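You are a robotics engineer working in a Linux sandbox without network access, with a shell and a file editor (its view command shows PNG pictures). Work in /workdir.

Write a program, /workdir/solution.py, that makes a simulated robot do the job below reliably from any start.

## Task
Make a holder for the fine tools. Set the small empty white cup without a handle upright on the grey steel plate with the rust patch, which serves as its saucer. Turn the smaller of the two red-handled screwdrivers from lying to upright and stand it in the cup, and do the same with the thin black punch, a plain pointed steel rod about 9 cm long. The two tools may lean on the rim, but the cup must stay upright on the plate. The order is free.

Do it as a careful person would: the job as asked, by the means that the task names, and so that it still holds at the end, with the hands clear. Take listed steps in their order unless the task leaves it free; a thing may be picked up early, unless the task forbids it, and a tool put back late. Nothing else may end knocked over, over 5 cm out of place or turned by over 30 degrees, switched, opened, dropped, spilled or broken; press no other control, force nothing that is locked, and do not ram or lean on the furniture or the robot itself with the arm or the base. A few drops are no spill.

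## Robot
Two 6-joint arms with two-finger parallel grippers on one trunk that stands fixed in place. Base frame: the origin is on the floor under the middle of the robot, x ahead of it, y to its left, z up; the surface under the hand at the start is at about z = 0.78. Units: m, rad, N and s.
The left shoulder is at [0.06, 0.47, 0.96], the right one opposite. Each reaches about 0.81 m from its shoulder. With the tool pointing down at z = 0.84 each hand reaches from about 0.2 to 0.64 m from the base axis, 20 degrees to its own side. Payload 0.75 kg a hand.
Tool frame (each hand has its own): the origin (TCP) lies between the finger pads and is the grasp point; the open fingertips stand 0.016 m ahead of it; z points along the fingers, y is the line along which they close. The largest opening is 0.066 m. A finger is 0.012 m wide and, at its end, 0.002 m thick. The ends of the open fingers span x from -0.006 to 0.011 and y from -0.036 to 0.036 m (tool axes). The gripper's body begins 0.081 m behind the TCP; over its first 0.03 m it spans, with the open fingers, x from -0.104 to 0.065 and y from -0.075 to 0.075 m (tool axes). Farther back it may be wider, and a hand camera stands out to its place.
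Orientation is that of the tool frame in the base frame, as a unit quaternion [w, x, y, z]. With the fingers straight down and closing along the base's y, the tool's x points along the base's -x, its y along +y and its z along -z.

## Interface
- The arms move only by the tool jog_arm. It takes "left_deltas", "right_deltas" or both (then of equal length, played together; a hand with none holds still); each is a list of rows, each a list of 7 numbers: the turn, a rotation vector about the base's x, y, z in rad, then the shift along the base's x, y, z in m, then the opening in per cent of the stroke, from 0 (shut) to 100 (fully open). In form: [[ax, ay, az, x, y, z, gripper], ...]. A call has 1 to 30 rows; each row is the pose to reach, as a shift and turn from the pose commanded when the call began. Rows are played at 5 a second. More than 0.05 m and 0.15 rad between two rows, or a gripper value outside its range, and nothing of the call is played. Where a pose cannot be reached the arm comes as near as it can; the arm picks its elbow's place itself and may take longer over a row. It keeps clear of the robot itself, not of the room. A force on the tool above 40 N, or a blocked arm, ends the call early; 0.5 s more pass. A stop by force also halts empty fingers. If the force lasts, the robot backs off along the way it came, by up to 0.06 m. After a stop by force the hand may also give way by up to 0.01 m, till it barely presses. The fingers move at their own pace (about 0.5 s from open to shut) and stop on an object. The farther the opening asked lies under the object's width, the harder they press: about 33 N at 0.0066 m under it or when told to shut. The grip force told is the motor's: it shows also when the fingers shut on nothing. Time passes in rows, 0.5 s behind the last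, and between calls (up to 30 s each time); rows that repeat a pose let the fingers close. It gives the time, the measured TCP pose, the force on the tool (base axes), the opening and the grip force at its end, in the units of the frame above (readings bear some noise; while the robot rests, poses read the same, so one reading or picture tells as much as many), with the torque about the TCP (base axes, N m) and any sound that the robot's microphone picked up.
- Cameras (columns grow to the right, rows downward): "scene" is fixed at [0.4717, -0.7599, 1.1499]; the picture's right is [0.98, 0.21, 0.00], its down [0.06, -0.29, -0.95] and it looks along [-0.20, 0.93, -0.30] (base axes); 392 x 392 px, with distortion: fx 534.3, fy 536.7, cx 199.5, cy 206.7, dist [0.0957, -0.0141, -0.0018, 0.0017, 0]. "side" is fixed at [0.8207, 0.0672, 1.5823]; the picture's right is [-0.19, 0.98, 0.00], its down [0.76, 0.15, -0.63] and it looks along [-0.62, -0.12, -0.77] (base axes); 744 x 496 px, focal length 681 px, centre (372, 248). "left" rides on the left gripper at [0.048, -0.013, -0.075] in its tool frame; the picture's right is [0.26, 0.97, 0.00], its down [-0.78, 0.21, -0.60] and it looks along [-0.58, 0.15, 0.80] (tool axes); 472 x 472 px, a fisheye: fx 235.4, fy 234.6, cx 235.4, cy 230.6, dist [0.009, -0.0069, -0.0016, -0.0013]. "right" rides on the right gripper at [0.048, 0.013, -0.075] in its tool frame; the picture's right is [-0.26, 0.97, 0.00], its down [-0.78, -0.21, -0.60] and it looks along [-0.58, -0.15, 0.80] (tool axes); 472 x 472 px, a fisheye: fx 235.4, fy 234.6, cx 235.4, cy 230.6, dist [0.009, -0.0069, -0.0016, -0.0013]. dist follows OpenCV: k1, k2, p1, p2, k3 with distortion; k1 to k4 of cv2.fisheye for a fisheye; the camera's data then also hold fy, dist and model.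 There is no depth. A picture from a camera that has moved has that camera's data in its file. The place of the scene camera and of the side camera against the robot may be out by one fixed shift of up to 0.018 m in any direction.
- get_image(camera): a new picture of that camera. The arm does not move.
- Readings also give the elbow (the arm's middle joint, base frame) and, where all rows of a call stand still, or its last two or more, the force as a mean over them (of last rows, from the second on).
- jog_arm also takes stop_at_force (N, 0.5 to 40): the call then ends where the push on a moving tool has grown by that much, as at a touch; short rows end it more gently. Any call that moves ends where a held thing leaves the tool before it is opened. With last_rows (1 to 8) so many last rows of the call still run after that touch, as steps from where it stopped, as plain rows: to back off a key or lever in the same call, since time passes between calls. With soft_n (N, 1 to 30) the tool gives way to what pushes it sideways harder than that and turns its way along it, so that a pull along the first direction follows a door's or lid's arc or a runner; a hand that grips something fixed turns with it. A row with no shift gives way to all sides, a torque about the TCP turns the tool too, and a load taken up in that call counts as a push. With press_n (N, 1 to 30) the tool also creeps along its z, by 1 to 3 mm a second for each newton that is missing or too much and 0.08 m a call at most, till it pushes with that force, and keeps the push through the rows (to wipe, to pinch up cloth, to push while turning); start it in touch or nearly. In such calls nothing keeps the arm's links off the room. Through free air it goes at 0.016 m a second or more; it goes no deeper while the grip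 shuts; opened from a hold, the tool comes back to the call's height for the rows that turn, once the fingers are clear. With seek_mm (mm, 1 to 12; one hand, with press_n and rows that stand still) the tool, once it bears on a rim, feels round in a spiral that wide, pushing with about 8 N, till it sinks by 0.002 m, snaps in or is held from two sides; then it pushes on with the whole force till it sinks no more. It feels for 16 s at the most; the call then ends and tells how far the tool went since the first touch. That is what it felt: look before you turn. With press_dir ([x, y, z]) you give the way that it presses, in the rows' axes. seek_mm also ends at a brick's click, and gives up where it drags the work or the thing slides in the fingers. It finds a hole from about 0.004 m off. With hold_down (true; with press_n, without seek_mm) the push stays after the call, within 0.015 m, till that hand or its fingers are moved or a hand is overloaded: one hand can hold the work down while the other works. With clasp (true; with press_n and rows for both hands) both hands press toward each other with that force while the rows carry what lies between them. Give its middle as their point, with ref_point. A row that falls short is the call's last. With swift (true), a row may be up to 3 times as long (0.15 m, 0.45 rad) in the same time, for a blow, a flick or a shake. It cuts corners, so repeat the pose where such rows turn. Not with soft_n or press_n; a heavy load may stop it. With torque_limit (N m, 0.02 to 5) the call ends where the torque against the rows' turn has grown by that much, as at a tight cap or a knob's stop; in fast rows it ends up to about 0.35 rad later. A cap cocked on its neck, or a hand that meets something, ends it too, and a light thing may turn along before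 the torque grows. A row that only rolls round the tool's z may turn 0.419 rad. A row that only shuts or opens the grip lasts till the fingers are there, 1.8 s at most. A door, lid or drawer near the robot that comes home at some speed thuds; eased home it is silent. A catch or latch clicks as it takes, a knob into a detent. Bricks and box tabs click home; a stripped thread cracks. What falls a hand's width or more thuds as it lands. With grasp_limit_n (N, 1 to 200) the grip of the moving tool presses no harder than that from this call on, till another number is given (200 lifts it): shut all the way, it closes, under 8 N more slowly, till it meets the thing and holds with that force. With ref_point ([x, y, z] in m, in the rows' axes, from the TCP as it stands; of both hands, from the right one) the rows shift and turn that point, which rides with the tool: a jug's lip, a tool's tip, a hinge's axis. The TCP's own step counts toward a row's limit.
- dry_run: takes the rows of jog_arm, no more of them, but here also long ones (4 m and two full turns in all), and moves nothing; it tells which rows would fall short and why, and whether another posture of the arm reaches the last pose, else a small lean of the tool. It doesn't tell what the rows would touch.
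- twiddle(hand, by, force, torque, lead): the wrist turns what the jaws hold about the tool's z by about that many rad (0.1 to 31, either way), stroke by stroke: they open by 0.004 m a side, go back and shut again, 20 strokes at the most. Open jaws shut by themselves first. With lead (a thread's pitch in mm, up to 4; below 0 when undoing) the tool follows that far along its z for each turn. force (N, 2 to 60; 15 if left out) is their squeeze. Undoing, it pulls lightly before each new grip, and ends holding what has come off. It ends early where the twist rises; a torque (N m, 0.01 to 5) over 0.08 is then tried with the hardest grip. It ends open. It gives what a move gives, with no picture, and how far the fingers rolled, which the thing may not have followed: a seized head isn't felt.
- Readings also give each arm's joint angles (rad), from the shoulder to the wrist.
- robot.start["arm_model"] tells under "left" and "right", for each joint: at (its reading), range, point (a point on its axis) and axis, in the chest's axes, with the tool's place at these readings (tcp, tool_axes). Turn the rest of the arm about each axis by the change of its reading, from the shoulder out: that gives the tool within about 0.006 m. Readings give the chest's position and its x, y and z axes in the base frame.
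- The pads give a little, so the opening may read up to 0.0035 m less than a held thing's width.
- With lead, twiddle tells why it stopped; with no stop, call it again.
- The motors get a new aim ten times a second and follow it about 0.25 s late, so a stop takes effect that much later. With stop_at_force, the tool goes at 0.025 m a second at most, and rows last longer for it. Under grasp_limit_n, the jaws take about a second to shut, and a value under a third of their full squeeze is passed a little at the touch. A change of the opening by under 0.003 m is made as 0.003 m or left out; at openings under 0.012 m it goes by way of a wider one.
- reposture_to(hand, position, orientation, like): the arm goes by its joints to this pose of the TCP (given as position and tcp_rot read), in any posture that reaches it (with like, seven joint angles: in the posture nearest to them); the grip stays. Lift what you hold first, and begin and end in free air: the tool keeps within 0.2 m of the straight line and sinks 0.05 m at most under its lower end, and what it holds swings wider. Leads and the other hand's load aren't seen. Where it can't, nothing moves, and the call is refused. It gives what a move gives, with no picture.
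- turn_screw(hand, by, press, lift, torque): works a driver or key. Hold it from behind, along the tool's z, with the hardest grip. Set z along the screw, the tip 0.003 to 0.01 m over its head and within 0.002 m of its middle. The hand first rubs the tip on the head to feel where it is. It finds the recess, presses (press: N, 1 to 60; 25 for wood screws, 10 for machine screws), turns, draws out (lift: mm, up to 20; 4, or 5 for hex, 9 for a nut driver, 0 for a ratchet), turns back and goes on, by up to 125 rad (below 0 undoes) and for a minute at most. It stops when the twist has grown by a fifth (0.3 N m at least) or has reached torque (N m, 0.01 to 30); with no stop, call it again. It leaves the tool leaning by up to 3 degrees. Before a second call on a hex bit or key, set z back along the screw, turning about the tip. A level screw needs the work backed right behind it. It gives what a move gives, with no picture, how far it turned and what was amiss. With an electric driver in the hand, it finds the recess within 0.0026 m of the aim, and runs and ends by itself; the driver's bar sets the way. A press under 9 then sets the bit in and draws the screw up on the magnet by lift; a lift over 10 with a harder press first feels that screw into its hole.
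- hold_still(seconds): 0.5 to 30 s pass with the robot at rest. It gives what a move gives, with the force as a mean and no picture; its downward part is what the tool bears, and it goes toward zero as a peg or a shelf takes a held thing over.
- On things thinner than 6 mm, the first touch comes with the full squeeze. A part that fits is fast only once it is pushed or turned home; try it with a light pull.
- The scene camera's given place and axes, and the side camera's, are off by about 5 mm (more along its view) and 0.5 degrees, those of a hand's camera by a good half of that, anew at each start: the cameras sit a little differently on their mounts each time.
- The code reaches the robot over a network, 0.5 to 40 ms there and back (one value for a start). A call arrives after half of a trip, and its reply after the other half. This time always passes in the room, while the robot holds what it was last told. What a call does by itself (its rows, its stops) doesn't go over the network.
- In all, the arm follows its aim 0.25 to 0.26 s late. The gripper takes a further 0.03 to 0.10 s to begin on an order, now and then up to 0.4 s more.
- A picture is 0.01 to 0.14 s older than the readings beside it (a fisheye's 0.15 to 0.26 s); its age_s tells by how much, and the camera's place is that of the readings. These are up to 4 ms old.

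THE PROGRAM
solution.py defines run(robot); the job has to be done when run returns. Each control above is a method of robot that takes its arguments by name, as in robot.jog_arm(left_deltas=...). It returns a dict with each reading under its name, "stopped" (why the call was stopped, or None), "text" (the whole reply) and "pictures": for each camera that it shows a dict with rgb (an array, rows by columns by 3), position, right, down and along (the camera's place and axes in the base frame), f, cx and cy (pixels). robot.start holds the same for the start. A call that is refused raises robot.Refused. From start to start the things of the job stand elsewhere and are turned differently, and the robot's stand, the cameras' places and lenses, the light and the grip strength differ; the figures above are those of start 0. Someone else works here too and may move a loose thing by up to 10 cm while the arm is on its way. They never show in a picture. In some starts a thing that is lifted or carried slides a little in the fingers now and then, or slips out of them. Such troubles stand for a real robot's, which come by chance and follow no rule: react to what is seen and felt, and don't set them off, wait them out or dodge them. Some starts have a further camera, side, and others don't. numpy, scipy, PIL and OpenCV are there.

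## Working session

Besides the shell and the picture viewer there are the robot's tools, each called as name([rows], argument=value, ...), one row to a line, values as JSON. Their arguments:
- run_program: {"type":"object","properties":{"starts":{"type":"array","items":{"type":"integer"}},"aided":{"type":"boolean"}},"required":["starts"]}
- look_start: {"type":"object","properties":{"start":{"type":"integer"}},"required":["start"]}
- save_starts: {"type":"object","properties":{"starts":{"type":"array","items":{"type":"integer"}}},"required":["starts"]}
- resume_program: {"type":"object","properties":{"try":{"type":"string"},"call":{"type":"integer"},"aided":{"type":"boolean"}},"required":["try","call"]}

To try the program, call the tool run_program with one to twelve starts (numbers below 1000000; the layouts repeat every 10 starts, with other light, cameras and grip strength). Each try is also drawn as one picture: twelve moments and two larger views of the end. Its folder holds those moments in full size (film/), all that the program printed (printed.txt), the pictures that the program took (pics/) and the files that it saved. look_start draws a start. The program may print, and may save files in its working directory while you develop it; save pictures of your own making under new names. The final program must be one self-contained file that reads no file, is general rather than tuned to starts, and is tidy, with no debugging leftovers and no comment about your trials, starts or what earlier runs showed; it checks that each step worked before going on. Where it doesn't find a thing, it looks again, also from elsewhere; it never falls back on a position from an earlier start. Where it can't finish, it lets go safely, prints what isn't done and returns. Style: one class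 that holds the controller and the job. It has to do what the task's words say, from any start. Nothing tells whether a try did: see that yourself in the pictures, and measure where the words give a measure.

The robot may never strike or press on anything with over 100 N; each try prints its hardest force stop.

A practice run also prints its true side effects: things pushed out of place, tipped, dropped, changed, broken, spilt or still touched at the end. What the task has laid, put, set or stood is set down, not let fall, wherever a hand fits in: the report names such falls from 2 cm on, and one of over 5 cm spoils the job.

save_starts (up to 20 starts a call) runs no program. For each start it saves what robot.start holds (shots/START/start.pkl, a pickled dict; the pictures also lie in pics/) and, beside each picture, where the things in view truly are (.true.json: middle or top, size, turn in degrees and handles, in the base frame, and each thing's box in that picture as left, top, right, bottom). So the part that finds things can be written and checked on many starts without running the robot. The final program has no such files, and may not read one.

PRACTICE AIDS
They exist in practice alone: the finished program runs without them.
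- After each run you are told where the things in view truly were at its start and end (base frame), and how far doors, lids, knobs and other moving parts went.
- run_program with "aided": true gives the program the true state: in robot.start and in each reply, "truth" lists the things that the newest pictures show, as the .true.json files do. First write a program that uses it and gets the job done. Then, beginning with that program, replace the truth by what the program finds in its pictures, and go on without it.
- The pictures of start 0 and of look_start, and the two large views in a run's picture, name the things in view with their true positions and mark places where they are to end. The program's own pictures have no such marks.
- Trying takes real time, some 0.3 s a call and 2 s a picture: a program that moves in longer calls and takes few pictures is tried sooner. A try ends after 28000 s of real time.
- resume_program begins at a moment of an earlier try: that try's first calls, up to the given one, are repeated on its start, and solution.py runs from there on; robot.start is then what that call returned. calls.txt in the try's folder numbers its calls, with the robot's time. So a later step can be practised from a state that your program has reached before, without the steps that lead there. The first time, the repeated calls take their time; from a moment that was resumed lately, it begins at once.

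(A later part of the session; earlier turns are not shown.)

```bash
cd /workdir && ls && cat build.sh && wc -l src/* && cat src/a_geom.py
```

```text
build.sh
core.py
geo.py
kin.py
mont.py
my
pics
reg.py
runs
shots
solution.py
src
start0
t1.py
t2.py
t3.py
t4.py
t5.py
t6.py
tab.py
#!/bin/bash
cd /workdir
cat src/a_geom.py src/b_see.py src/c_job.py > core.py
case $1 in
 final) cp core.py solution.py;;
 aid) { cat core.py; echo "AID=True"; cat src/z_dev.py; } > solution.py;;
 *) { cat core.py; echo "AID=False"; cat src/z_dev.py; } > solution.py;;
esac
python3 -c "import ast;ast.parse(open('solution.py').read())"
  332 src/a_geom.py
   12 src/b_see.py
  532 src/c_job.py
   49 src/z_dev.py
  925 total
"""Sets the white cup on the rusty plate and stands the punch and the small screwdriver in it.

The arms' readings are off by constant joint offsets.  These are fitted from how the texture of
the bench mat shifts between pictures of the hand cameras, so that all things can be measured,
and all moves planned, in the true base frame.
"""
from itertools import combinations, product
from types import SimpleNamespace

import cv2
import numpy as np
from scipy.ndimage import uniform_filter
from scipy.optimize import least_squares
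from scipy.spatial.transform import Rotation

# The robot.  Joints: waist, shoulder, elbow, forearm roll, wrist pitch, wrist roll.
HANDS = ("left", "right")
SIDE = {"left": 1, "right": -1}
SHOULDER = {hand: np.array([0.06, 0.47 * SIDE[hand], 0.96]) for hand in HANDS}
UPPER_ARM, UPPER_ARM_BEND, FOREARM, HAND_LENGTH = 0.30585, 0.19595, 0.3, 0.1997
JOINT_LOW = np.array([-3.0, -1.7, 0.42, -2.95, 0.25, -2.95])  # clear of stops and singularities
JOINT_HIGH = np.array([3.0, 1.15, 2.8, 2.95, 2.1, 2.95])
JOINT_FRICTION = np.array([0.002, 0.0175, 0.007, 0.003, 0.003, 0.003])  # half the dead band, rad
JOINT_SAG = np.array([0.0, -0.018, -0.008, 0.0, 0.0, 0.0])  # command minus reading at rest
STROKE = 0.066
FINGERTIP = 0.016
FINGER_SECTIONS = ((0.016, -0.006, 0.007, 0.003),  # z, least x, most x, thickness
                   (-0.045, -0.020, 0.027, 0.024),
                   (-0.070, -0.022, 0.026, 0.030))
HAND_BOXES = (((-0.022, 0.022), (-0.075, 0.075), (-0.100, -0.072)),  # rail
              ((-0.104, -0.050), (-0.028, 0.028), (-0.125, -0.090)),  # housing
              ((0.035, 0.065), (-0.025, 0.025), (-0.098, -0.070)),  # camera
              ((-0.035, 0.035), (-0.030, 0.030), (-0.230, -0.100)))  # wrist
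STAND_FRONT, STAND_TOP = 0.17, 0.833

# The bench and the things of the job.
BENCH_Z = 0.78
BENCH_AREA = (0.19, 0.70, -0.60, 0.48)  # least and most x, least and most y
CUP_RADIUS, CUP_BORE, CUP_HEIGHT, CUP_FLOOR = 0.027, 0.024, 0.070, 0.004
PLATE_SIZE, PLATE_HEIGHT = np.array([0.110, 0.080]), 0.008
TOOLS = {"punch": SimpleNamespace(length=0.086, radius=0.0035, grip_in=0.008, leans=(10, 0, 18)),
         "screwdriver": SimpleNamespace(length=0.088, radius=0.006, grip_in=0.009,
                                        leans=(20, 10, 0))}
UP = np.array([0.0, 0.0, 1.0])


# ---------------------------------------------------------------------------------- geometry

def rot_y(angle):
    c, s = np.cos(angle), np.sin(angle)
    return np.array([[c, 0, s], [0, 1, 0], [-s, 0, c]])


def rot_z(angle):
    c, s = np.cos(angle), np.sin(angle)
    return np.array([[c, -s, 0], [s, c, 0], [0, 0, 1]])


def turn(rotvec):
    return cv2.Rodrigues(np.array(rotvec, float))[0]


def turn_between(start, end):
    return Rotation.from_matrix(end @ start.T).as_rotvec()


def unit(vector):
    return vector / np.linalg.norm(vector, axis=-1, keepdims=True)


def level(angle):
    """The horizontal unit vector of that bearing."""
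    return np.array([np.cos(angle), np.sin(angle), 0.0])


def bearing(vector):
    return np.arctan2(vector[1], vector[0])


def gap(a, b):
    """Horizontal distance."""
    return np.linalg.norm((np.asarray(a) - b)[..., :2], axis=-1)


def at_height(point, z):
    return np.array([point[0], point[1], z])


def segment_distance(points, a, b):
    share = np.clip((points - a) @ (b - a) / ((b - a) @ (b - a)), 0, 1)
    return np.linalg.norm(points - a - share[..., None] * (b - a), axis=-1)


def hand_axes(heading, tilt):
    """Tool axes with the fingers swung from straight down toward heading, the camera behind."""
    return rot_z(heading) @ rot_y(-tilt) @ np.diag([-1.0, 1.0, -1.0])


def forward(hand, q):
    """Position and axes of the TCP at these joint angles."""
    waist = rot_z(q[0])
    elbow = SHOULDER[hand] + waist @ rot_y(q[1] + UPPER_ARM_BEND)[:, 2] * UPPER_ARM
    forearm = waist @ rot_y(q[1] + q[2])
    axes = forearm @ rot_z(q[3]) @ rot_y(q[4]) @ rot_z(q[5])
    return elbow + forearm[:, 2] * FOREARM + axes[:, 2] * HAND_LENGTH, axes


def inverse(hand, position, axes):
    """Joint angles for a TCP pose, elbow up and wrist pitched down; None beyond reach."""
    wrist = position - axes[:, 2] * HAND_LENGTH - SHOULDER[hand]
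    cosine = (wrist @ wrist - UPPER_ARM ** 2 - FOREARM ** 2) / (2 * UPPER_ARM * FOREARM)
    if abs(cosine) > 1:
        return None
    bend = np.arccos(cosine)
    pitch = (np.arctan2(np.hypot(*wrist[:2]), wrist[2])
             - np.arctan2(FOREARM * np.sin(bend), UPPER_ARM + FOREARM * cosine))
    rest = (rot_z(bearing(wrist)) @ rot_y(pitch + bend)).T @ axes
    return np.array([bearing(wrist), pitch - UPPER_ARM_BEND, bend + UPPER_ARM_BEND,
                     bearing(rest[:, 2]), np.arccos(np.clip(rest[2, 2], -1, 1)),
                     np.arctan2(rest[2, 1], -rest[2, 0])])


def inverse_position(hand, position, q):
    """The first three joints of q changed so that the TCP comes to position; None if it can't."""
    q = q.copy()
    for _ in range(12):
        here = forward(hand, q)[0]
        if np.linalg.norm(position - here) < 2e-4:
            return q
        jacobian = np.array([forward(hand, q + step)[0] - here for step in 1e-4 * np.eye(6)[:3]])
        q[:3] += np.clip(np.linalg.lstsq(jacobian.T / 1e-4, position - here, 1e-3)[0], -0.3, 0.3)
    return None


def read_joints(reading, hand):
    q, mirror = reading[hand + "_joint angles"], -SIDE[hand]
    return np.array([mirror * q[0], q[1], q[3], mirror * q[4], q[5], mirror * q[6]])


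def corrected(hand, q, offsets, position, axes):
    """Where a frame on the hand truly is that the motors' angles q put at position and axes."""
    (read_at, read_axes), (true_at, true_axes) = forward(hand, q), forward(hand, q + offsets)
    error = true_axes @ read_axes.T
    return true_at + error @ (position - read_at), error @ axes


def finger_points(opening, side):
    """Points that outline one finger, in the tool frame."""
    corners = np.array([(x, side * (opening / 2 + y), z) for z, low, high, thick in FINGER_SECTIONS
                        for x in (low, high) for y in (0, thick)])
    between = [corners[:-4] * (1 - share) + corners[4:] * share for share in (0.2, 0.45, 0.7)]
    return np.concatenate([corners] + between)


def hand_points(opening):
    """Points that outline the whole hand, in the tool frame."""
    boxes = [list(product(*[np.linspace(low, high, 2 + int((high - low) / 0.05))
                            for low, high in box])) for box in HAND_BOXES]
    return np.concatenate([finger_points(opening, 1), finger_points(opening, -1)] + boxes)


# ----------------------------------------------------------------------------------- cameras

def to_pixels(view, points):
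    """Projects points of the base frame through the fisheye of a hand camera."""
    local = (points - view.position) @ view.axes
    radius = np.hypot(local[..., 0], local[..., 1]) + 1e-12
    angle = np.minimum(np.arctan2(radius, local[..., 2]), 1.45)
    bent = angle * np.polyval(np.r_[view.dist[::-1], 1], angle * angle)
    return local[..., :2] * (bent / radius)[..., None] * view.focal + view.centre


def to_rays(view, pixels):
    """Directions, in the base frame, in which the camera sees these pixels."""
    flat = (pixels - view.centre) / view.focal
    bent = np.linalg.norm(flat, axis=-1, keepdims=True) + 1e-12
    angle = bent
    for _ in range(4):
        angle = bent / np.polyval(np.r_[view.dist[::-1], 1], angle * angle)
    return np.concatenate([flat / bent * np.sin(angle), np.cos(angle)], -1) @ view.axes.T


def hit_level(origin, rays, z):
    return origin + rays * ((z - origin[..., 2]) / np.minimum(rays[..., 2], -1e-3))[..., None]


def sample(view, image, points):
    """The values of an image of that view where it shows the points; zero outside it."""
    pixels = to_pixels(view, points).astype(np.float32)
    grid = pixels.reshape(pixels.shape[0], -1, 2)
    values = cv2.remap(image, grid[..., 0], grid[..., 1], cv2.INTER_LINEAR)
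    return values.reshape(pixels.shape[:-1] + image.shape[2:])


def bench_grid(cell, z, area=BENCH_AREA):
    x, y = np.meshgrid(np.arange(*area[:2], cell), np.arange(*area[2:], cell), indexing="ij")
    return np.stack([x, y, np.full_like(x, z)], -1)


def footprint(view, points):
    """How much of a level surface at these points one pixel covers, in m."""
    offset = points - view.position
    return (offset ** 2).sum(-1) / np.maximum(-offset[..., 2], 1e-3) / view.focal[0]


def blur(image, sigma):
    return cv2.GaussianBlur(image.astype(np.float32), (0, 0), sigma)


def masked_blur(image, mask, sigma):
    return blur(image * mask, sigma) / (blur(mask, sigma) + 1e-6)


def grown(mask, pixels):
    disc = cv2.getStructuringElement(cv2.MORPH_ELLIPSE, (2 * abs(pixels) + 1,) * 2)
    return (cv2.dilate if pixels > 0 else cv2.erode)(mask.astype(np.uint8), disc) > 0


def make_view(picture, hand, reading):
    """A picture of a hand camera, with its lens, its stated pose and its colour measures."""
    u, _, v = np.linalg.svd(np.array([picture[axis] for axis in ("right", "down", "along")]).T)
    view = SimpleNamespace(
        hand=hand, q=read_joints(reading, hand), opening=reading[hand + "_opening"],
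        stated=(np.array(picture["position"], float), u @ v),
        focal=np.array([picture["f"], picture.get("fy", picture["f"])]),
        centre=np.array([picture["cx"], picture["cy"]]),
        dist=np.array(picture.get("dist", np.zeros(4)), float)[:4])
    view.position, view.axes = view.stated
    view.rgb = np.asarray(picture["rgb"])
    logs = np.log(blur(view.rgb, 0.7) + 4)
    view.light = logs.mean(2)
    view.green = logs[..., 1] - logs[..., 0]  # high on the mat, near 0 on grey, negative on red
    view.warm = logs[..., 1] - logs[..., 2]  # negative on blue, high on wood and brass

    rows, columns = np.indices(view.light.shape)
    inside = np.hypot(columns - view.centre[0], rows - view.centre[1]) < 1.03 * view.focal[0]
    fingers = np.zeros(inside.shape, np.uint8)
    tcp, axes = forward(hand, view.q)
    for side in (1, -1):
        outline = to_pixels(view, tcp + finger_points(view.opening, side) @ axes.T)
        cv2.fillConvexPoly(fingers, cv2.convexHull(outline.astype(np.int32)), 1)
    view.free = (inside & ~grown(fingers, 8) & (rows < 0.86 * len(rows))).astype(np.float32)
    view.mat = (inside & (blur(view.green, 1) > 0.22) & (blur(view.warm, 1) > 0.02)
                & (view.light > np.log(18))).astype(np.float32)
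    return view


# ------------------------------------------------------------------------------- calibration

TEXTURE_CELL, TEXTURE_PATCH = 0.0015, 16
# Expected errors: per hand six joint offsets and the camera's turn and shift; the bench's height.
CALIBRATION_SPREAD = np.r_[2 * ([0.015, 0.01, 0.01, 0.05, 0.05, 0.06] + 3 * [0.004] + 3 * [0.002]),
                           0.003]


def hand_errors(calibration, hand):
    """Joint offsets, camera turn and camera shift of one hand."""
    start = 12 * HANDS.index(hand)
    return np.split(calibration[start:start + 12], [6, 9])


def camera_pose(view, calibration):
    offsets, camera_turn, camera_shift = hand_errors(calibration, view.hand)
    position, axes = corrected(view.hand, view.q, offsets, *view.stated)
    return position + axes @ camera_shift - calibration[-1] * UP, axes @ turn(camera_turn)


def mat_texture(view, grid):
    """The mat's fine mottling as seen from above, and where it is known."""
    known = sample(view, grown(view.mat > 0, -3).astype(np.float32), grid) > 0.99
    known = (known & (footprint(view, grid) < 0.003)).astype(np.float32)
    shade = sample(view, view.light - 0.3 * view.green, grid)
    return (masked_blur(shade, known, 1.1) - masked_blur(shade, known, 6)) * known, known


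def match_textures(first, second, grid, reach):
    """Pairs of bench points at which two textures show the same spot of the mat."""
    (texture, known), (other, other_known) = first, second
    half, search = TEXTURE_PATCH, int(reach / TEXTURE_CELL)
    padded = cv2.copyMakeBorder(other, *[search] * 4, cv2.BORDER_CONSTANT)
    cover = np.minimum(*[cv2.blur(mask, (2 * half + 1,) * 2) for mask in (known, other_known)])
    found = []
    for i, j in product(*[range(half, size - half, half) for size in known.shape]):
        if cover[i, j] < 0.65:
            continue
        patch = texture[i - half:i + half + 1, j - half:j + half + 1]
        around = padded[i - half:i + half + 1 + 2 * search, j - half:j + half + 1 + 2 * search]
        score = cv2.matchTemplate(around, patch, cv2.TM_CCORR_NORMED)
        a, b = np.unravel_index(score.argmax(), score.shape)
        if score[a, b] > 0.5 and 0 < min(a, b) and max(a, b) < 2 * search:
            fine = [(low - high) / (2 * (low + high - 2 * top) - 1e-9)
                    for low, top, high in (score[a - 1:a + 2, b], score[a, b - 1:b + 2])]
            shift = (np.array([a, b]) + fine - search) * TEXTURE_CELL
            found.append((grid[i, j], grid[i, j] + np.r_[shift, 0]))
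    if len(found) < 7:
        return None
    found = np.array(found)
    ends = [np.ascontiguousarray(found[:, k, :2] * 1000, np.float32) for k in (0, 1)]
    agree = cv2.estimateAffine2D(*ends, ransacReprojThreshold=1.5 + 40 * reach)[1].ravel() > 0
    return found[agree] if agree.sum() >= max(7, 0.4 * len(found)) else None


def tie_views(first, second, points):
    """Turns matched bench points into rays of the two cameras, which outlast a calibration."""
    views = (first, second)
    spread = np.hypot(*[footprint(view, points[:, k]) for k, view in enumerate(views)])
    return SimpleNamespace(
        views=views, spread=0.0002 + 0.3 * spread, weight=min(1.0, np.sqrt(12 / len(points))),
        rays=[unit(points[:, k] - view.position) @ view.axes for k, view in enumerate(views)])


def fit_calibration(ties, calibration):
    """The errors of arms, cameras and bench height under which the tied rays meet on the bench."""
    views = {id(view): view for tie in ties for view in tie.views}

    def misses(errors):
        poses = {key: camera_pose(view, errors) for key, view in views.items()}
        out = []
        for tie in ties:
            hits = [hit_level(poses[id(view)][0], rays @ poses[id(view)][1].T, BENCH_Z)
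                    for view, rays in zip(tie.views, tie.rays)]
            out.append((hits[0] - hits[1])[:, :2] / tie.spread[:, None])
        return np.concatenate(out)

    weights = np.concatenate([np.full(len(tie.spread), tie.weight) for tie in ties])
    for limit in (30.0, 4.0, 2.0):
        trust = weights / np.sqrt(1 + (misses(calibration) ** 2).sum(1) / limit ** 2)
        fit = least_squares(
            lambda x: np.r_[(misses(x) * trust[:, None]).ravel(), x / CALIBRATION_SPREAD],
            calibration, x_scale=CALIBRATION_SPREAD, max_nfev=2)
        calibration = fit.x
    return calibration
```

```bash
cd /workdir && cat src/b_see.py && cat src/c_job.py
```

```text
# -------------------------------------------------------------------------------- perception

def cup_at(base, axis=UP, quality=0.0):
    return SimpleNamespace(base=base, axis=axis, quality=quality,
                           marks=np.array([base, base + CUP_HEIGHT * axis]))


def plate_at(centre, yaw, quality=0.0):
    centre = at_height(centre, BENCH_Z + PLATE_HEIGHT)
    return SimpleNamespace(centre=centre, axes=rot_z(yaw), quality=quality, marks=centre[None])


# --------------------------------------------------------------------------------------- job

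FAST, SLOW, CREEP = 0.028, 0.012, 0.005  # m per row
ROOM_CELL, ROOM_HEIGHT = 0.01, 0.16
# Outlooks over the bench: x, y to the hand's own side, z, heading to its own side, tilt.
SURVEY = ((0.40, 0.30, 1.04, -20, 0), (0.38, 0.16, 0.99, -85, -12), (0.40, 0.08, 0.98, -35, 28),
          (0.36, 0.05, 0.98, -5, 0))
PARKED = (0.27, 0.40, 1.10, -20, 0)


class ToolHolderJob:
    """Controls both arms and does the job.  A step that fails raises RuntimeError."""

    def __init__(self, robot):
        self.robot = robot
        self.reading = robot.start
        self.calibration = np.zeros(len(CALIBRATION_SPREAD))
        self.views = [make_view(robot.start["pictures"][hand], hand, robot.start) for hand in HANDS]
        self.ties = []
        self.mount = {}
        for view in self.views:
            tcp, axes = forward(view.hand, view.q)
            self.mount[view.hand] = (view.position - tcp) @ axes
        self.sag = {hand: JOINT_SAG.copy() for hand in HANDS}
        self.aim = {hand: self.joints(hand) + JOINT_SAG for hand in HANDS}
        self.opening = {hand: STROKE for hand in HANDS}
        self.load = {hand: None for hand in HANDS}
        self.room = np.stack([bench_grid(ROOM_CELL, BENCH_Z + height)
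                              for height in np.arange(0.02, ROOM_HEIGHT, ROOM_CELL)], 2)
        self.seen_clear = np.zeros(self.room.shape[:3], bool)
        self.unknown = None
        self.bench_front = None
        self.things = {}
        self.stood = {}

    # ------------------------------------------------------------------------------ the arms

    def joints(self, hand):
        return read_joints(self.reading, hand)

    def offsets(self, hand):
        return hand_errors(self.calibration, hand)[0]

    def pose_at(self, hand, q):
        """The true pose of the TCP at the motor angles q."""
        position, axes = forward(hand, q + self.offsets(hand))
        return position - self.calibration[-1] * UP, axes

    def pose(self, hand):
        """The true pose of the TCP now."""
        q = self.joints(hand)
        position, axes = corrected(hand, q, self.offsets(hand),
                                   np.array(self.reading[hand + "_position"]), forward(hand, q)[1])
        return position - self.calibration[-1] * UP, axes

    def solve(self, hand, position, axes, slack=0.0):
        """Motor angles for a true pose, or None where the arm can't take it."""
        q = inverse(hand, position + self.calibration[-1] * UP, axes)
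        if q is None:
            return None
        q = q - self.offsets(hand)
        return q if np.all(q > JOINT_LOW - slack) and np.all(q < JOINT_HIGH + slack) else None

    def line(self, hand, q, position, axes, step):
        """Motor angles along the straight way from q to a pose, or None."""
        start, start_axes = self.pose_at(hand, q)
        rotvec = turn_between(start_axes, axes)
        count = int(max(np.linalg.norm(position - start) / step,
                        np.linalg.norm(rotvec) / (4 * step))) + 1
        path = [q]
        for share in np.arange(1, count + 1) / count:
            path.append(self.solve(hand, start + share * (position - start),
                                   turn(share * rotvec) @ start_axes, slack=0.05))
            if path[-1] is None or np.abs(path[-1] - path[-2]).max() > 0.5:
                return None
        return path[1:]

    def swing(self, hand, q, position, axes):
        """Like line, but the wrist's joints turn evenly, which keeps them off their limits."""
        goal = self.solve(hand, position, axes, slack=0.05)
        if goal is None:
            return None
        offsets = self.offsets(hand)
        start, end = forward(hand, q + offsets)[0], forward(hand, goal + offsets)[0]
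        count = int(max(np.linalg.norm(end - start) / FAST, np.abs(goal - q).max() / 0.12)) + 1
        path = []
        for share in np.arange(1, count) / count:
            even = q + share * (goal - q)
            exact = inverse_position(hand, start + share * (end - start), even + offsets)
            usable = exact is not None and exact[2] - offsets[2] > JOINT_LOW[2]
            path.append(exact - offsets if usable else even)
        return path + [goal]

    def follow(self, hand, path, opening=None, rest=1):
        """Plays a path of motor angles, each joint commanded ahead of it by its friction."""
        if opening is not None:
            self.opening[hand] = opening
        start = self.joints(hand)
        aims, lead, mark, way = [self.aim[hand]], self.aim[hand] - start, start, np.zeros(6)
        for q in path:
            moving = np.abs(q - mark) > 0.002
            way = np.where(moving, np.sign(q - mark), way)
            mark = np.where(moving, q, mark)
            aim = q + np.where(way != 0, self.sag[hand] + way * JOINT_FRICTION, lead)
            (a, a_axes), (b, b_axes) = forward(hand, aims[-1]), forward(hand, aim)
            parts = int(max(np.linalg.norm(b - a) / 0.04,
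                            np.linalg.norm(turn_between(a_axes, b_axes)) / 0.135)) + 1
            aims += list(np.linspace(aims[-1], aim, parts + 1)[1:])
        self.play(hand, aims[1:] + aims[-1:] * rest)
        lag = self.aim[hand] - self.joints(hand) - way * JOINT_FRICTION
        sag = np.clip(lag, JOINT_SAG - 0.03, JOINT_SAG + 0.03)
        self.sag[hand] += 0.7 * (way != 0) * (sag - self.sag[hand])

    def play(self, hand, aims):
        """Sends commanded joint angles to the robot as rows of TCP poses."""
        percent = float(np.clip(100 * self.opening[hand] / STROKE, 0, 100))
        for first in range(0, len(aims), 30):
            origin, origin_axes = forward(hand, self.aim[hand])
            poses = [forward(hand, aim) for aim in aims[first:first + 30]]
            rows = [np.r_[turn_between(origin_axes, axes), position - origin, percent].tolist()
                    for position, axes in poses]
            self.reading = self.robot.jog_arm(**{hand + "_deltas": rows})
            self.aim[hand] = aims[first:first + 30][-1]
            short = np.linalg.norm(poses[-1][0] - self.reading[hand + "_position"]) > 0.045
            if self.reading["stopped"] or short:
                self.aim[hand] = self.joints(hand) + self.sag[hand]
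                raise RuntimeError(f"the {hand} arm stopped: {self.reading['stopped'] or 'short'}")

    def grip(self, hand, opening):
        """Sets the fingers and returns the opening that they come to."""
        self.opening[hand] = opening
        self.play(hand, [self.aim[hand]] * 4)
        return self.reading[hand + "_opening"]

    def move(self, hand, position, axes, step=SLOW, opening=None):
        path = self.line(hand, self.joints(hand), position, axes, step)
        if path is None:
            raise RuntimeError(f"the {hand} arm has no straight way to {position.round(3)}")
        self.follow(hand, path, opening)

    def settle(self, hand, position, axes, tolerance=0.002):
        """Corrects the pose till the TCP is within tolerance of position."""
        for _ in range(4):
            if np.linalg.norm(self.pose(hand)[0] - position) < tolerance:
                return
            self.move(hand, position, axes, CREEP)

    def rise(self, hand, height, step=SLOW):
        """Lifts the hand; at the end of its reach it draws back as it goes."""
        position, axes = self.pose(hand)
        back = unit(at_height(SHOULDER[hand] - position, 0))
        for retreat in (0.0, 0.2, 0.5, 1.0):
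            path = self.line(hand, self.joints(hand), position + height * (UP + retreat * back),
                             axes, step)
            if path is not None:
                return self.follow(hand, path)
        raise RuntimeError(f"the {hand} arm can't rise")

    def travel(self, hand, position, axes, opening=None):
        """Brings the hand to a pose by the lowest way that keeps it and its load clear."""
        q = self.joints(hand)
        start, start_axes = self.pose_at(hand, q)
        body = hand_points(max(self.reading[hand + "_opening"], opening or 0))
        if self.load[hand] is not None:
            body = np.concatenate([body, self.load[hand]])
        routes = []
        for height in (0.0, 0.88, 0.92, 0.96, 1.0, 1.06):
            if 0 < height <= min(start[2], position[2]):
                continue
            above = at_height(position, max(height, position[2]))
            path = [q]
            if height > start[2]:
                path = self.line(hand, q, at_height(start, height), start_axes, FAST)
            across = path and self.swing(hand, path[-1], above, axes)
            down = across and self.line(hand, across[-1], position, axes, FAST)
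            if down:
                path = path + across + down
                poses = [self.pose_at(hand, joints) for joints in path]
                cost = sum(self.crowding(body @ frame.T + at) for at, frame in poses)
                routes.append((cost + 0.1 * len(path), path))
        if not routes:
            raise RuntimeError(f"the {hand} arm has no way to {position.round(3)}")
        self.follow(hand, min(routes, key=lambda route: route[0])[1], opening)

    def outlook(self, hand, x, y, z, heading, tilt):
        side = SIDE[hand]
        return np.array([x, side * y, z]), hand_axes(np.radians(side * heading), np.radians(tilt))

    def park(self, hand):
        position, axes = self.outlook(hand, *PARKED)
        if np.linalg.norm(self.pose(hand)[0] - position) > 0.04:
            self.travel(hand, position, axes)

    def make_way_for(self, hand):
        self.park(HANDS[1 - HANDS.index(hand)])

    def strain(self, q):
        """How awkward a posture is: near a limit, or with the forearm rolled far."""
        if q is None:
            return np.inf
        margin = np.minimum(q - JOINT_LOW, JOINT_HIGH - q)
        return 8 * np.clip(0.3 - margin, 0, None).sum() + 0.3 * abs(q[3]) + 0.1 * abs(q[5])

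    # ------------------------------------------------------------------------------ the room

    def look(self, hand):
        """Takes a picture, improves the calibration with it and notes the free room it shows."""
        picture = self.robot.get_image(camera=hand)["pictures"][hand]
        view = make_view(picture, hand, self.reading)
        view.position, view.axes = camera_pose(view, self.calibration)
        self.views.append(view)
        if self.bench_front is not None:
            grid = bench_grid(TEXTURE_CELL, BENCH_Z)
            view.texture = mat_texture(view, grid)
            partners = sorted(self.views[:-1],
                              key=lambda other: -(other.texture[1] * view.texture[1]).sum())[:3]
            self.calibrate([(view, other) for other in partners], 0.015)
            self.note_room(view)
        return view

    def calibrate(self, pairs, reach):
        grid = bench_grid(TEXTURE_CELL, BENCH_Z)
        textures = {id(view): view for pair in pairs for view in pair}
        for view in textures.values():
            view.texture = mat_texture(view, grid)
        for first, second in pairs:
            points = match_textures(first.texture, second.texture, grid, reach)
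            if points is not None:
                self.ties.append(tie_views(first, second, points))
        if self.ties:
            self.calibration = fit_calibration(self.ties, self.calibration)
        for view in self.views:
            view.position, view.axes = camera_pose(view, self.calibration)

    def note_room(self, view):
        """A place is free if the mat, or the gap before the bench, is seen through it."""
        below = hit_level(view.position, self.room - view.position, BENCH_Z)
        before = (below[..., 0] < self.bench_front + 0.01) & (self.room[..., 2] < view.position[2])
        self.seen_clear |= sample(view, view.mat, self.room) > 0.9
        self.seen_clear |= before & (sample(view, view.free, self.room) > 0.9)
        self.seen_clear |= self.room[..., 0] < self.bench_front
        self.unknown = uniform_filter((~self.seen_clear).astype(np.float32), 3) ** 2

    def crowding(self, points, mind_cup=True):
        """A penalty for points of a hand that come near the stand, the cup or unknown room."""
        x, z = points[:, 0], points[:, 2]
        cost = 5.0 * ((x < STAND_FRONT + 0.012) & (z < STAND_TOP + 0.022)).sum()
        cost += 5.0 * (z < BENCH_Z - 0.004).sum()
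        if mind_cup and "cup" in self.things:
            base = self.things["cup"].base
            top = base[2] + CUP_HEIGHT + (0.035 if self.stood else 0.012)
            cost += 5.0 * ((gap(points, base) < CUP_RADIUS + 0.022) & (z < top)).sum()
        if self.unknown is None:
            return cost + (z < BENCH_Z + ROOM_HEIGHT).sum()
        cells = np.round((points - self.room[0, 0, 0]) / ROOM_CELL).astype(int)
        cells = cells[np.all((cells >= 0) & (cells < self.unknown.shape), axis=1)]
        return cost + 0.5 * self.unknown[tuple(cells.T)].sum()

    def survey(self):
        """Looks over the bench with both hands, calibrates, and finds the things."""
        for hand in HANDS:
            self.make_way_for(hand)
            for outlook in SURVEY:
                self.travel(hand, *self.outlook(hand, *outlook))
                self.look(hand)
        for reach in (0.045, 0.025, 0.008):
            self.ties = []
            self.calibrate(list(combinations(self.views, 2)), reach)
        grid = bench_grid(TEXTURE_CELL, BENCH_Z)
        cover = np.max([view.texture[1] for view in self.views], axis=0).mean(1)
        self.bench_front = grid[np.argmax(cover > 0.5 * cover.max()), 0, 0] - 0.005
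        for view in self.views:
            self.note_room(view)
        for name in ("cup", "plate", *TOOLS):
            found = [thing for view in self.views[2:] if (thing := self.spot(name, view))]
            if found:
                self.things[name] = max(found, key=lambda thing: thing.quality)

    def vantage(self, hand, target, sight, tilts, distances):
        """The handiest pose that shows target along sight (tool frame), with its cost."""
        body = hand_points(self.opening[hand])
        if self.load[hand] is not None:
            body = np.concatenate([body, self.load[hand]])
        now, best = self.joints(hand), (np.inf, None, None)
        for swivel, (i, tilt), (j, distance) in product(range(-90, 91, 15), enumerate(tilts),
                                                        enumerate(distances)):
            axes = hand_axes(bearing(target - SHOULDER[hand]) + np.radians(swivel),
                             np.radians(tilt))
            position = target - axes @ (distance * unit(np.array(sight)) + self.mount[hand])
            q = self.solve(hand, position, axes)
            if q is not None:
                cost = (self.strain(q) + self.crowding(body @ axes.T + position) + 0.6 * (i + j)
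                        + 0.3 * np.abs(q - now).max())
                best = min(best, (cost, position, axes), key=lambda option: option[0])
        return best

    def look_down_at(self, target, hands=HANDS, distance=0.16):
        """Takes a close picture of a place from above with an empty hand."""
        options = [(self.vantage(hand, target, (-0.27, 0, 1), (-10, 5, 20, 35, 50),
                                 (distance, distance + 0.04, distance + 0.1)), hand)
                   for hand in hands]
        (cost, position, axes), hand = min(options, key=lambda option: option[0][0])
        if position is None:
            raise RuntimeError(f"no hand gets a view of {target.round(3)}")
        self.make_way_for(hand)
        self.travel(hand, position, axes, STROKE)
        return self.look(hand)

    def spot(self, name, view, near=None):
        raise NotImplementedError

    def update(self, name, view):
        """Measures a thing anew in a view; returns how far it is from where it was thought."""
        old = self.things.get(name)
        new = self.spot(name, view, old)
        if new is None:
            return None
        self.things[name] = new
        return np.inf if old is None else np.abs(new.marks - old.marks).max()

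    def search(self, name):
        """Finds a thing that is not where it was seen last."""
        if name in self.things:
            view = self.look_down_at(self.things[name].marks.mean(0), distance=0.25)
            if self.update(name, view) is not None:
                return
            del self.things[name]
        for hand in HANDS:
            self.make_way_for(hand)
            for outlook in SURVEY:
                self.travel(hand, *self.outlook(hand, *outlook), STROKE)
                if self.update(name, self.look(hand)) is not None:
                    return
        raise RuntimeError(f"the {name} was not found")

    def hover_over(self, name, plan, height):
        """Brings an open hand over a thing till a picture from there confirms the planned grasp."""
        for _ in range(6):
            if name not in self.things:
                self.search(name)
            grasp = plan()
            self.make_way_for(grasp.hand)
            self.travel(grasp.hand, grasp.position + height * UP, grasp.axes, STROKE)
            change = self.update(name, self.look(grasp.hand))
            if change is None:
                self.search(name)
            elif change < 0.012:
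                final = plan(grasp.choice)
                if final.cost < grasp.cost + 3:
                    return final
        raise RuntimeError(f"no steady view of the {name}")

    # ------------------------------------------------------------------------------- the cup

    def cup_seat(self):
        """Where on the plate the cup's base goes: a little toward the arm with the longer way."""
        plate = self.things["plate"]
        far = max(SHOULDER.values(), key=lambda shoulder: gap(shoulder, plate.centre))
        shift = unit(at_height(far - plate.centre, 0)) * np.clip(gap(far, plate.centre) - 0.72,
                                                                 0, 0.02)
        limit = np.r_[PLATE_SIZE / 2 - CUP_RADIUS - 0.008, 0]
        return plate.centre + plate.axes @ np.clip(shift @ plate.axes, -limit, limit)

    def plan_cup_grasp(self, choice=None):
        cup, seat, body = self.things["cup"], self.cup_seat(), hand_points(STROKE)
        hold = (CUP_HEIGHT - 0.018) * UP
        choices = [choice] if choice else product(HANDS, (12, 0, 22, 32, 42), range(-90, 91, 15))
        plans = []
        for hand, tilt, swivel in choices:
            axes, seat_axes = [
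                hand_axes(bearing(place - SHOULDER[hand]) + np.radians(swivel), np.radians(tilt))
                for place in (cup.base, seat)]
            position = cup.base + (CUP_HEIGHT - 0.018) * cup.axis
            cost = max(self.strain(self.solve(hand, *pose))
                       for pose in ((position, axes), (position + 0.06 * UP, axes),
                                    (seat + hold, seat_axes), (seat + hold + 0.06 * UP, seat_axes)))
            if cost < np.inf:
                cost += 0.03 * abs(tilt - 10) + 0.01 * abs(swivel)
                cost += self.crowding(body @ axes.T + position + 0.02 * UP, mind_cup=False)
            plans.append(SimpleNamespace(cost=cost, hand=hand, position=position, axes=axes,
                                         seat_axes=seat_axes, choice=(hand, tilt, swivel)))
        return self.cheapest(plans, choice, "no hand can carry the cup to the plate")

    @staticmethod
    def cheapest(plans, chosen, complaint):
        best = min(plans, key=lambda plan: plan.cost)
        if best.cost == np.inf and not chosen:
            raise RuntimeError(complaint)
        return best

    def set_cup_on_plate(self):
        if "plate" not in self.things:
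            self.search("plate")
        grasp = self.hover_over("cup", self.plan_cup_grasp, 0.06)
        hand, axes = grasp.hand, grasp.axes
        self.settle(hand, grasp.position + 0.045 * UP, axes)
        self.move(hand, grasp.position, axes, CREEP)
        self.settle(hand, grasp.position, axes, 0.003)
        self.look(hand)
        if not 0.044 < self.grip(hand, 0.0) < 0.060:
            raise RuntimeError("the fingers did not close on the cup")
        position = self.pose(hand)[0]
        hold = position - self.things["cup"].base
        hold = grasp.seat_axes @ axes.T @ hold
        seat = self.cup_seat()
        carry = seat[2] + hold[2] + 0.014
        self.move(hand, at_height(position, carry), axes, CREEP)
        self.look(hand)
        self.move(hand, at_height(seat + hold, carry), grasp.seat_axes)
        self.settle(hand, at_height(seat + hold, carry), grasp.seat_axes, 0.003)
        self.look(hand)
        self.move(hand, seat + hold - 0.002 * UP, grasp.seat_axes, 0.003)
        self.things["cup"] = cup_at(seat)
        self.grip(hand, STROKE)
        self.rise(hand, 0.06, CREEP)
        self.update("cup", self.look(hand))

    # ----------------------------------------------------------------------------- the tools

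    def plan_tool_grasp(self, name, choice=None):
        tool, kind = self.things[name], TOOLS[name]
        body = hand_points(2 * kind.radius + 0.014)
        plans = []
        for hand, reverse, lean in [choice] if choice else product(HANDS, (0, 1), kind.leans):
            top, foot = tool.marks[::-1] if reverse else tool.marks
            way = unit(at_height(foot - top, 0))
            axes = hand_axes(bearing(-way), -np.radians(lean))
            position = top + (kind.grip_in + 0.008 * reverse) * way - FINGERTIP * axes[:, 2]
            position[2] = top[2] - kind.radius - (body @ axes[2]).min()
            cost = max(self.strain(self.solve(hand, position + up * UP, axes)) for up in (0, 0.05))
            if cost < np.inf:
                rod = (np.array([top, foot]) - position) @ axes
                cost += self.crowding(body @ axes.T + position) + 8 * reverse
                cost += 0.7 * kind.leans.index(lean) + self.plan_stand(hand, name, rod).cost
            plans.append(SimpleNamespace(cost=cost, hand=hand, position=position, axes=axes,
                                         reverse=reverse, choice=(hand, reverse, lean)))
        return self.cheapest(plans, choice, f"no hand can bring the {name} to the cup")

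    def plan_stand(self, hand, name, rod):
        """The pose in which a held rod (top and foot in the tool frame) stands in the cup."""
        base, radius = self.things["cup"].base, TOOLS[name].radius
        body, way = hand_points(2 * radius + 0.012), unit(rod[1] - rod[0])
        floor = base + (CUP_FLOOR + 0.002) * UP
        feet = floor + np.array([r * level(angle) for r in (0.0, 0.006, 0.011, 0.015)
                                 for angle in np.arange(0, 2 * np.pi, np.pi / 8)])
        others = []
        for top in self.stood.values():  # its foot is at the middle or has slid to the far wall
            others += [(top, floor), (top, floor - 0.022 * unit(at_height(top - base, 0)))]
        best = SimpleNamespace(cost=np.inf)
        for swivel, lean in product(range(-75, 76, 15), (10, 4, -4, -10)):
            heading = bearing(base - SHOULDER[hand]) + np.radians(swivel)
            axes = hand_axes(heading, np.arctan2(way[0], way[2]) - np.radians(lean))
            shafts = feet[:, None] - np.linspace(0, CUP_HEIGHT, 8)[:, None] * (axes @ way)
            room = CUP_BORE - gap(shafts, base).max(1)
            for other in others:
                room = np.minimum(room, segment_distance(shafts, *other).min(1) - 0.004)
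            merit = np.minimum(room - radius, 0.010) - 0.1 * gap(feet, base)
            position = feet[merit.argmax()] - axes @ rod[1]
            cost = max(self.strain(self.solve(hand, position + up * UP, axes))
                       for up in (0, CUP_HEIGHT + 0.012))
            if cost < best.cost:
                points = body @ axes.T + position
                cost += self.crowding(points, mind_cup=False) + 0.05 * (10 - lean)
                cost += 500 * (0.010 - merit.max())
                cost += sum(3.0 * (gap(points, top) < 0.012).any() for top in self.stood.values())
                if cost < best.cost:
                    best = SimpleNamespace(cost=cost, position=position, axes=axes)
        return best

    def touch_down(self, hand, position, axes):
        """Lowers the fingertips till the bench holds them back."""
        self.move(hand, position + 0.008 * UP, axes, CREEP * 1.5)
        self.settle(hand, position + 0.008 * UP, axes)
        sag = self.sag[hand].copy()
        for depth in (0.003, 0.006, 0.009):
            self.move(hand, position - depth * UP, axes, 0.003)
            self.sag[hand] = sag.copy()
            if self.pose(hand)[0][2] > position[2] - depth + 0.002:
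                return

    def pick_tool(self, name):
        """Takes a lying tool by one end; returns the hand and the tool's ends in its frame."""
        kind = TOOLS[name]
        grasp = self.hover_over(name, lambda choice=None: self.plan_tool_grasp(name, choice), 0.05)
        hand, axes = grasp.hand, grasp.axes
        self.opening[hand] = 2 * kind.radius + 0.014
        self.move(hand, grasp.position + 0.035 * UP, axes)
        self.touch_down(hand, grasp.position, axes)
        if not kind.radius * 0.7 < self.grip(hand, 0.0) < 2 * kind.radius + 0.003:
            raise RuntimeError(f"the fingers did not close on the {name}")
        position, axes = self.pose(hand)
        ends = self.things[name].marks[::-1 if grasp.reverse else 1]
        rod = (ends - position) @ axes * [1, 0, 1]
        self.load[hand] = np.linspace(*rod, 6)
        self.rise(hand, 0.05, CREEP * 1.5)
        self.look(hand)
        return hand, rod

    def stand_tool(self, name):
        hand, rod = self.pick_tool(name)
        _, position, axes = self.vantage(hand, self.things["cup"].marks[1],
                                         (-0.05, -0.25 * SIDE[hand], 1), (35, 45, 55),
                                         (0.17, 0.20, 0.24))
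        self.travel(hand, position, axes)
        self.update("cup", self.look(hand))
        stand = self.plan_stand(hand, name, rod)
        above = stand.position + (CUP_HEIGHT + 0.012) * UP
        self.travel(hand, above, stand.axes)
        self.settle(hand, above, stand.axes)
        self.look(hand)
        self.move(hand, stand.position, stand.axes, CREEP)
        self.look(hand)
        self.grip(hand, 2 * TOOLS[name].radius + 0.012)
        self.load[hand] = None
        self.stood[name] = stand.position + stand.axes @ rod[0]
        self.move(hand, stand.position + 0.02 * UP - 0.03 * stand.axes[:, 2], stand.axes, CREEP)
        self.rise(hand, 0.04)
        self.update("cup", self.look_down_at(self.things["cup"].marks[1]))

    def run(self):
        self.survey()
        self.set_cup_on_plate()
        for name in TOOLS:
            self.stand_tool(name)
        for hand in HANDS:
            self.park(hand)


def run(robot):
    ToolHolderJob(robot).run()
```

```bash
cd /workdir && cat src/z_dev.py && cat geo.py mont.py && ls runs runs/* | head -60
```

```text
# ======== development only
import pickle as _pk, traceback as _tb, time as _tm, builtins as _bi
_LOG=[]
def dbg(*a): _LOG.append(' '.join(str(np.round(x,4)) if isinstance(x,(np.ndarray,float)) else str(x) for x in a))
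class _Rec:
    def __init__(s,r): s.r=r; s.start=r.start; s.Refused=r.Refused; s.calls=[]; s.truth={}; s.note(r.start)
    def note(s,o):
        for t in o.get('truth',[]): s.truth[t['name']]=t
    def __getattr__(s,n):
        f=getattr(s.r,n)
        def g(**k):
            o=f(**k); s.note(o); s.calls.append((n,k,o))
            if o.get('stopped') or 'short' in o['text'] or 'sound' in o['text'] or 'heard' in o['text']:
                dbg('  !!',len(s.calls),n,o.get('stopped'),[l for l in o['text'].split('\n') if not l.startswith(('left_','right_','chest','t:')) and 'joints allow' not in l])
            return o
        return g
def _wrap(name,show=None):
    f=getattr(ToolHolderJob,name,None)
    if f is None: return
    def g(self,*a,**k):
        r=f(self,*a,**k)
        if show: dbg(len(self.robot.calls),name,*show(self,a,r))
        return r
    setattr(ToolHolderJob,name,g)
def _err(s,a,r):
    p,R=s.pose(a[0]); return [a[0],a[1].round(3),'err',((p-a[1])*1000).round(1),np.degrees(turn_between(a[2],R)).round(1),'F',s.reading[a[0]+'_contact_force']]
for _n in('move','travel'): _wrap(_n,_err)
_wrap('grip',lambda s,a,r:[a,r,s.reading[a[0]+'_grip_force']])
_wrap('look',lambda s,a,r:[a,'view',len(s.views)-1,'ties',len(s.ties),'dz',round(s.calibration[-1]*1000,1)])
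_wrap('hover_over',lambda s,a,r:[a[0],r.choice,float(r.cost)])
_wrap('update',lambda s,a,r:[a[0],r,s.things[a[0]].marks.round(4).tolist() if a[0] in s.things else None])
_wrap('survey',lambda s,a,r:[len(s.ties),s.bench_front,np.degrees(s.offsets('left')).round(1),np.degrees(s.offsets('right')).round(1),{k:(v.marks.round(3).tolist(),round(float(v.quality),2)) for k,v in s.things.items()}])
def _truth_spot(self,name,view,near=None):
    t=self.robot.truth[{'cup':'soap cup','plate':'steel plate','punch':'centre punch','screwdriver':'small screwdriver'}[name]]
    c=np.array(t['centre']);y=np.radians(t['yaw'])
    if name=='cup': return cup_at(c-0.035*UP)
    if name=='plate': return plate_at(c,y)
    c[2]=BENCH_Z+TOOLS[name].radius
    return SimpleNamespace(marks=np.array([c+level(y)*TOOLS[name].length/2,c-level(y)*TOOLS[name].length/2]),quality=0)
def run(robot):
    r=_Rec(robot); job=None
    if AID: ToolHolderJob.spot=_truth_spot
    try:
        job=ToolHolderJob(r); job.run()
    except Exception: dbg(_tb.format_exc()); _bi.print(_tb.format_exc()[-400:])
    open('dbg.txt','w').write('\n'.join(_LOG)+'\n')
    _pk.dump((robot.start,r.calls,job.calibration),open('rec.pkl','wb'))
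import numpy as np, cv2, pickle, json, glob
from scipy.spatial.transform import Rotation as Rot
def camR(p):
    R=np.array([p['right'],p['down'],p['along']],float).T
    u,_,v=np.linalg.svd(R); return u@v
def proj_cam(p,X):
    X=np.atleast_2d(X); d=np.array(p.get('dist',[0]*5),float)
    if p.get('model')=='fisheye':
        r=np.hypot(X[:,0],X[:,1])+1e-12; th=np.arctan2(r,X[:,2])
        td=th*(1+d[0]*th**2+d[1]*th**4+d[2]*th**6+d[3]*th**8)
        x=X[:,0]/r*td;y=X[:,1]/r*td
    else:
        a=X[:,0]/X[:,2];b=X[:,1]/X[:,2];r2=a*a+b*b
        k=1+d[0]*r2+d[1]*r2**2+d[4]*r2**3
        x=a*k+2*d[2]*a*b+d[3]*(r2+2*a*a);y=b*k+d[2]*(r2+2*b*b)+2*d[3]*a*b
    return np.c_[p['f']*x+p['cx'],p.get('fy',p['f'])*y+p['cy']]
def proj(p,X,R=None,t=None):
    R=camR(p) if R is None else R; t=np.array(p['position']) if t is None else t
    return proj_cam(p,(np.atleast_2d(X)-t)@R)
def truth(n):
    th={}
    for f in glob.glob(f'shots/{n}/pics/*.true.json'):
        for t in json.load(open(f))['things']: th[t['name']]=t
    return th
def ortho(p,z,x0,x1,y0,y1,res,R=None,t=None):
    xs=np.arange(x0,x1,res);ys=np.arange(y0,y1,res)
    X,Y=np.meshgrid(xs,ys,indexing='ij')
    uv=proj(p,np.c_[X.ravel(),Y.ravel(),np.full(X.size,z)],R,t).astype(np.float32).reshape(*X.shape,2)
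    return cv2.remap(p['rgb'],uv[...,0],uv[...,1],cv2.INTER_CUBIC)
import cv2,numpy as np,sys
def mont(ims,cols,path,sc=1):
    h=max(i.shape[0] for i in ims);w=max(i.shape[1] for i in ims)
    rows=(len(ims)+cols-1)//cols
    M=np.zeros((rows*h,cols*w,3),np.uint8)
    for k,i in enumerate(ims):
        M[k//cols*h:k//cols*h+i.shape[0],k%cols*w:k%cols*w+i.shape[1]]=i
    if sc!=1: M=cv2.resize(M,None,fx=sc,fy=sc,interpolation=cv2.INTER_AREA if sc<1 else cv2.INTER_CUBIC)
    cv2.imwrite(path,M)
if __name__=='__main__':
    mont([cv2.imread(f'shots/{n}/pics/000_side.png') for n in (1,2,3,4,5,7)],2,'my/side.png')
    mont([cv2.imread(f'shots/{n}/pics/000_scene.png') for n in range(12)],4,'my/scene.png')
    mont([cv2.imread(f'shots/{n}/pics/000_left.png') for n in range(9)],3,'my/left.png')
    mont([cv2.imread(f'shots/{n}/pics/000_right.png') for n in range(9)],3,'my/right.png')
runs:
002_start0
003_start0
003_start19
003_start7

runs/002_start0:
calls.txt
film
film.png
log.pkl
pics
printed.txt
solution.py

runs/003_start0:
calls.txt
film
film.png
log.pkl
pics
poses.pkl
printed.txt
solution.py

runs/003_start19:
calls.txt
film
film.png
log.pkl
pics
printed.txt
solution.py

runs/003_start7:
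calls.txt
film
film.png
log.pkl
pics
poses.pkl
printed.txt
solution.py
```

```bash
cd /workdir && ./build.sh aid && wc -l solution.py
```

```text
926 solution.py
```

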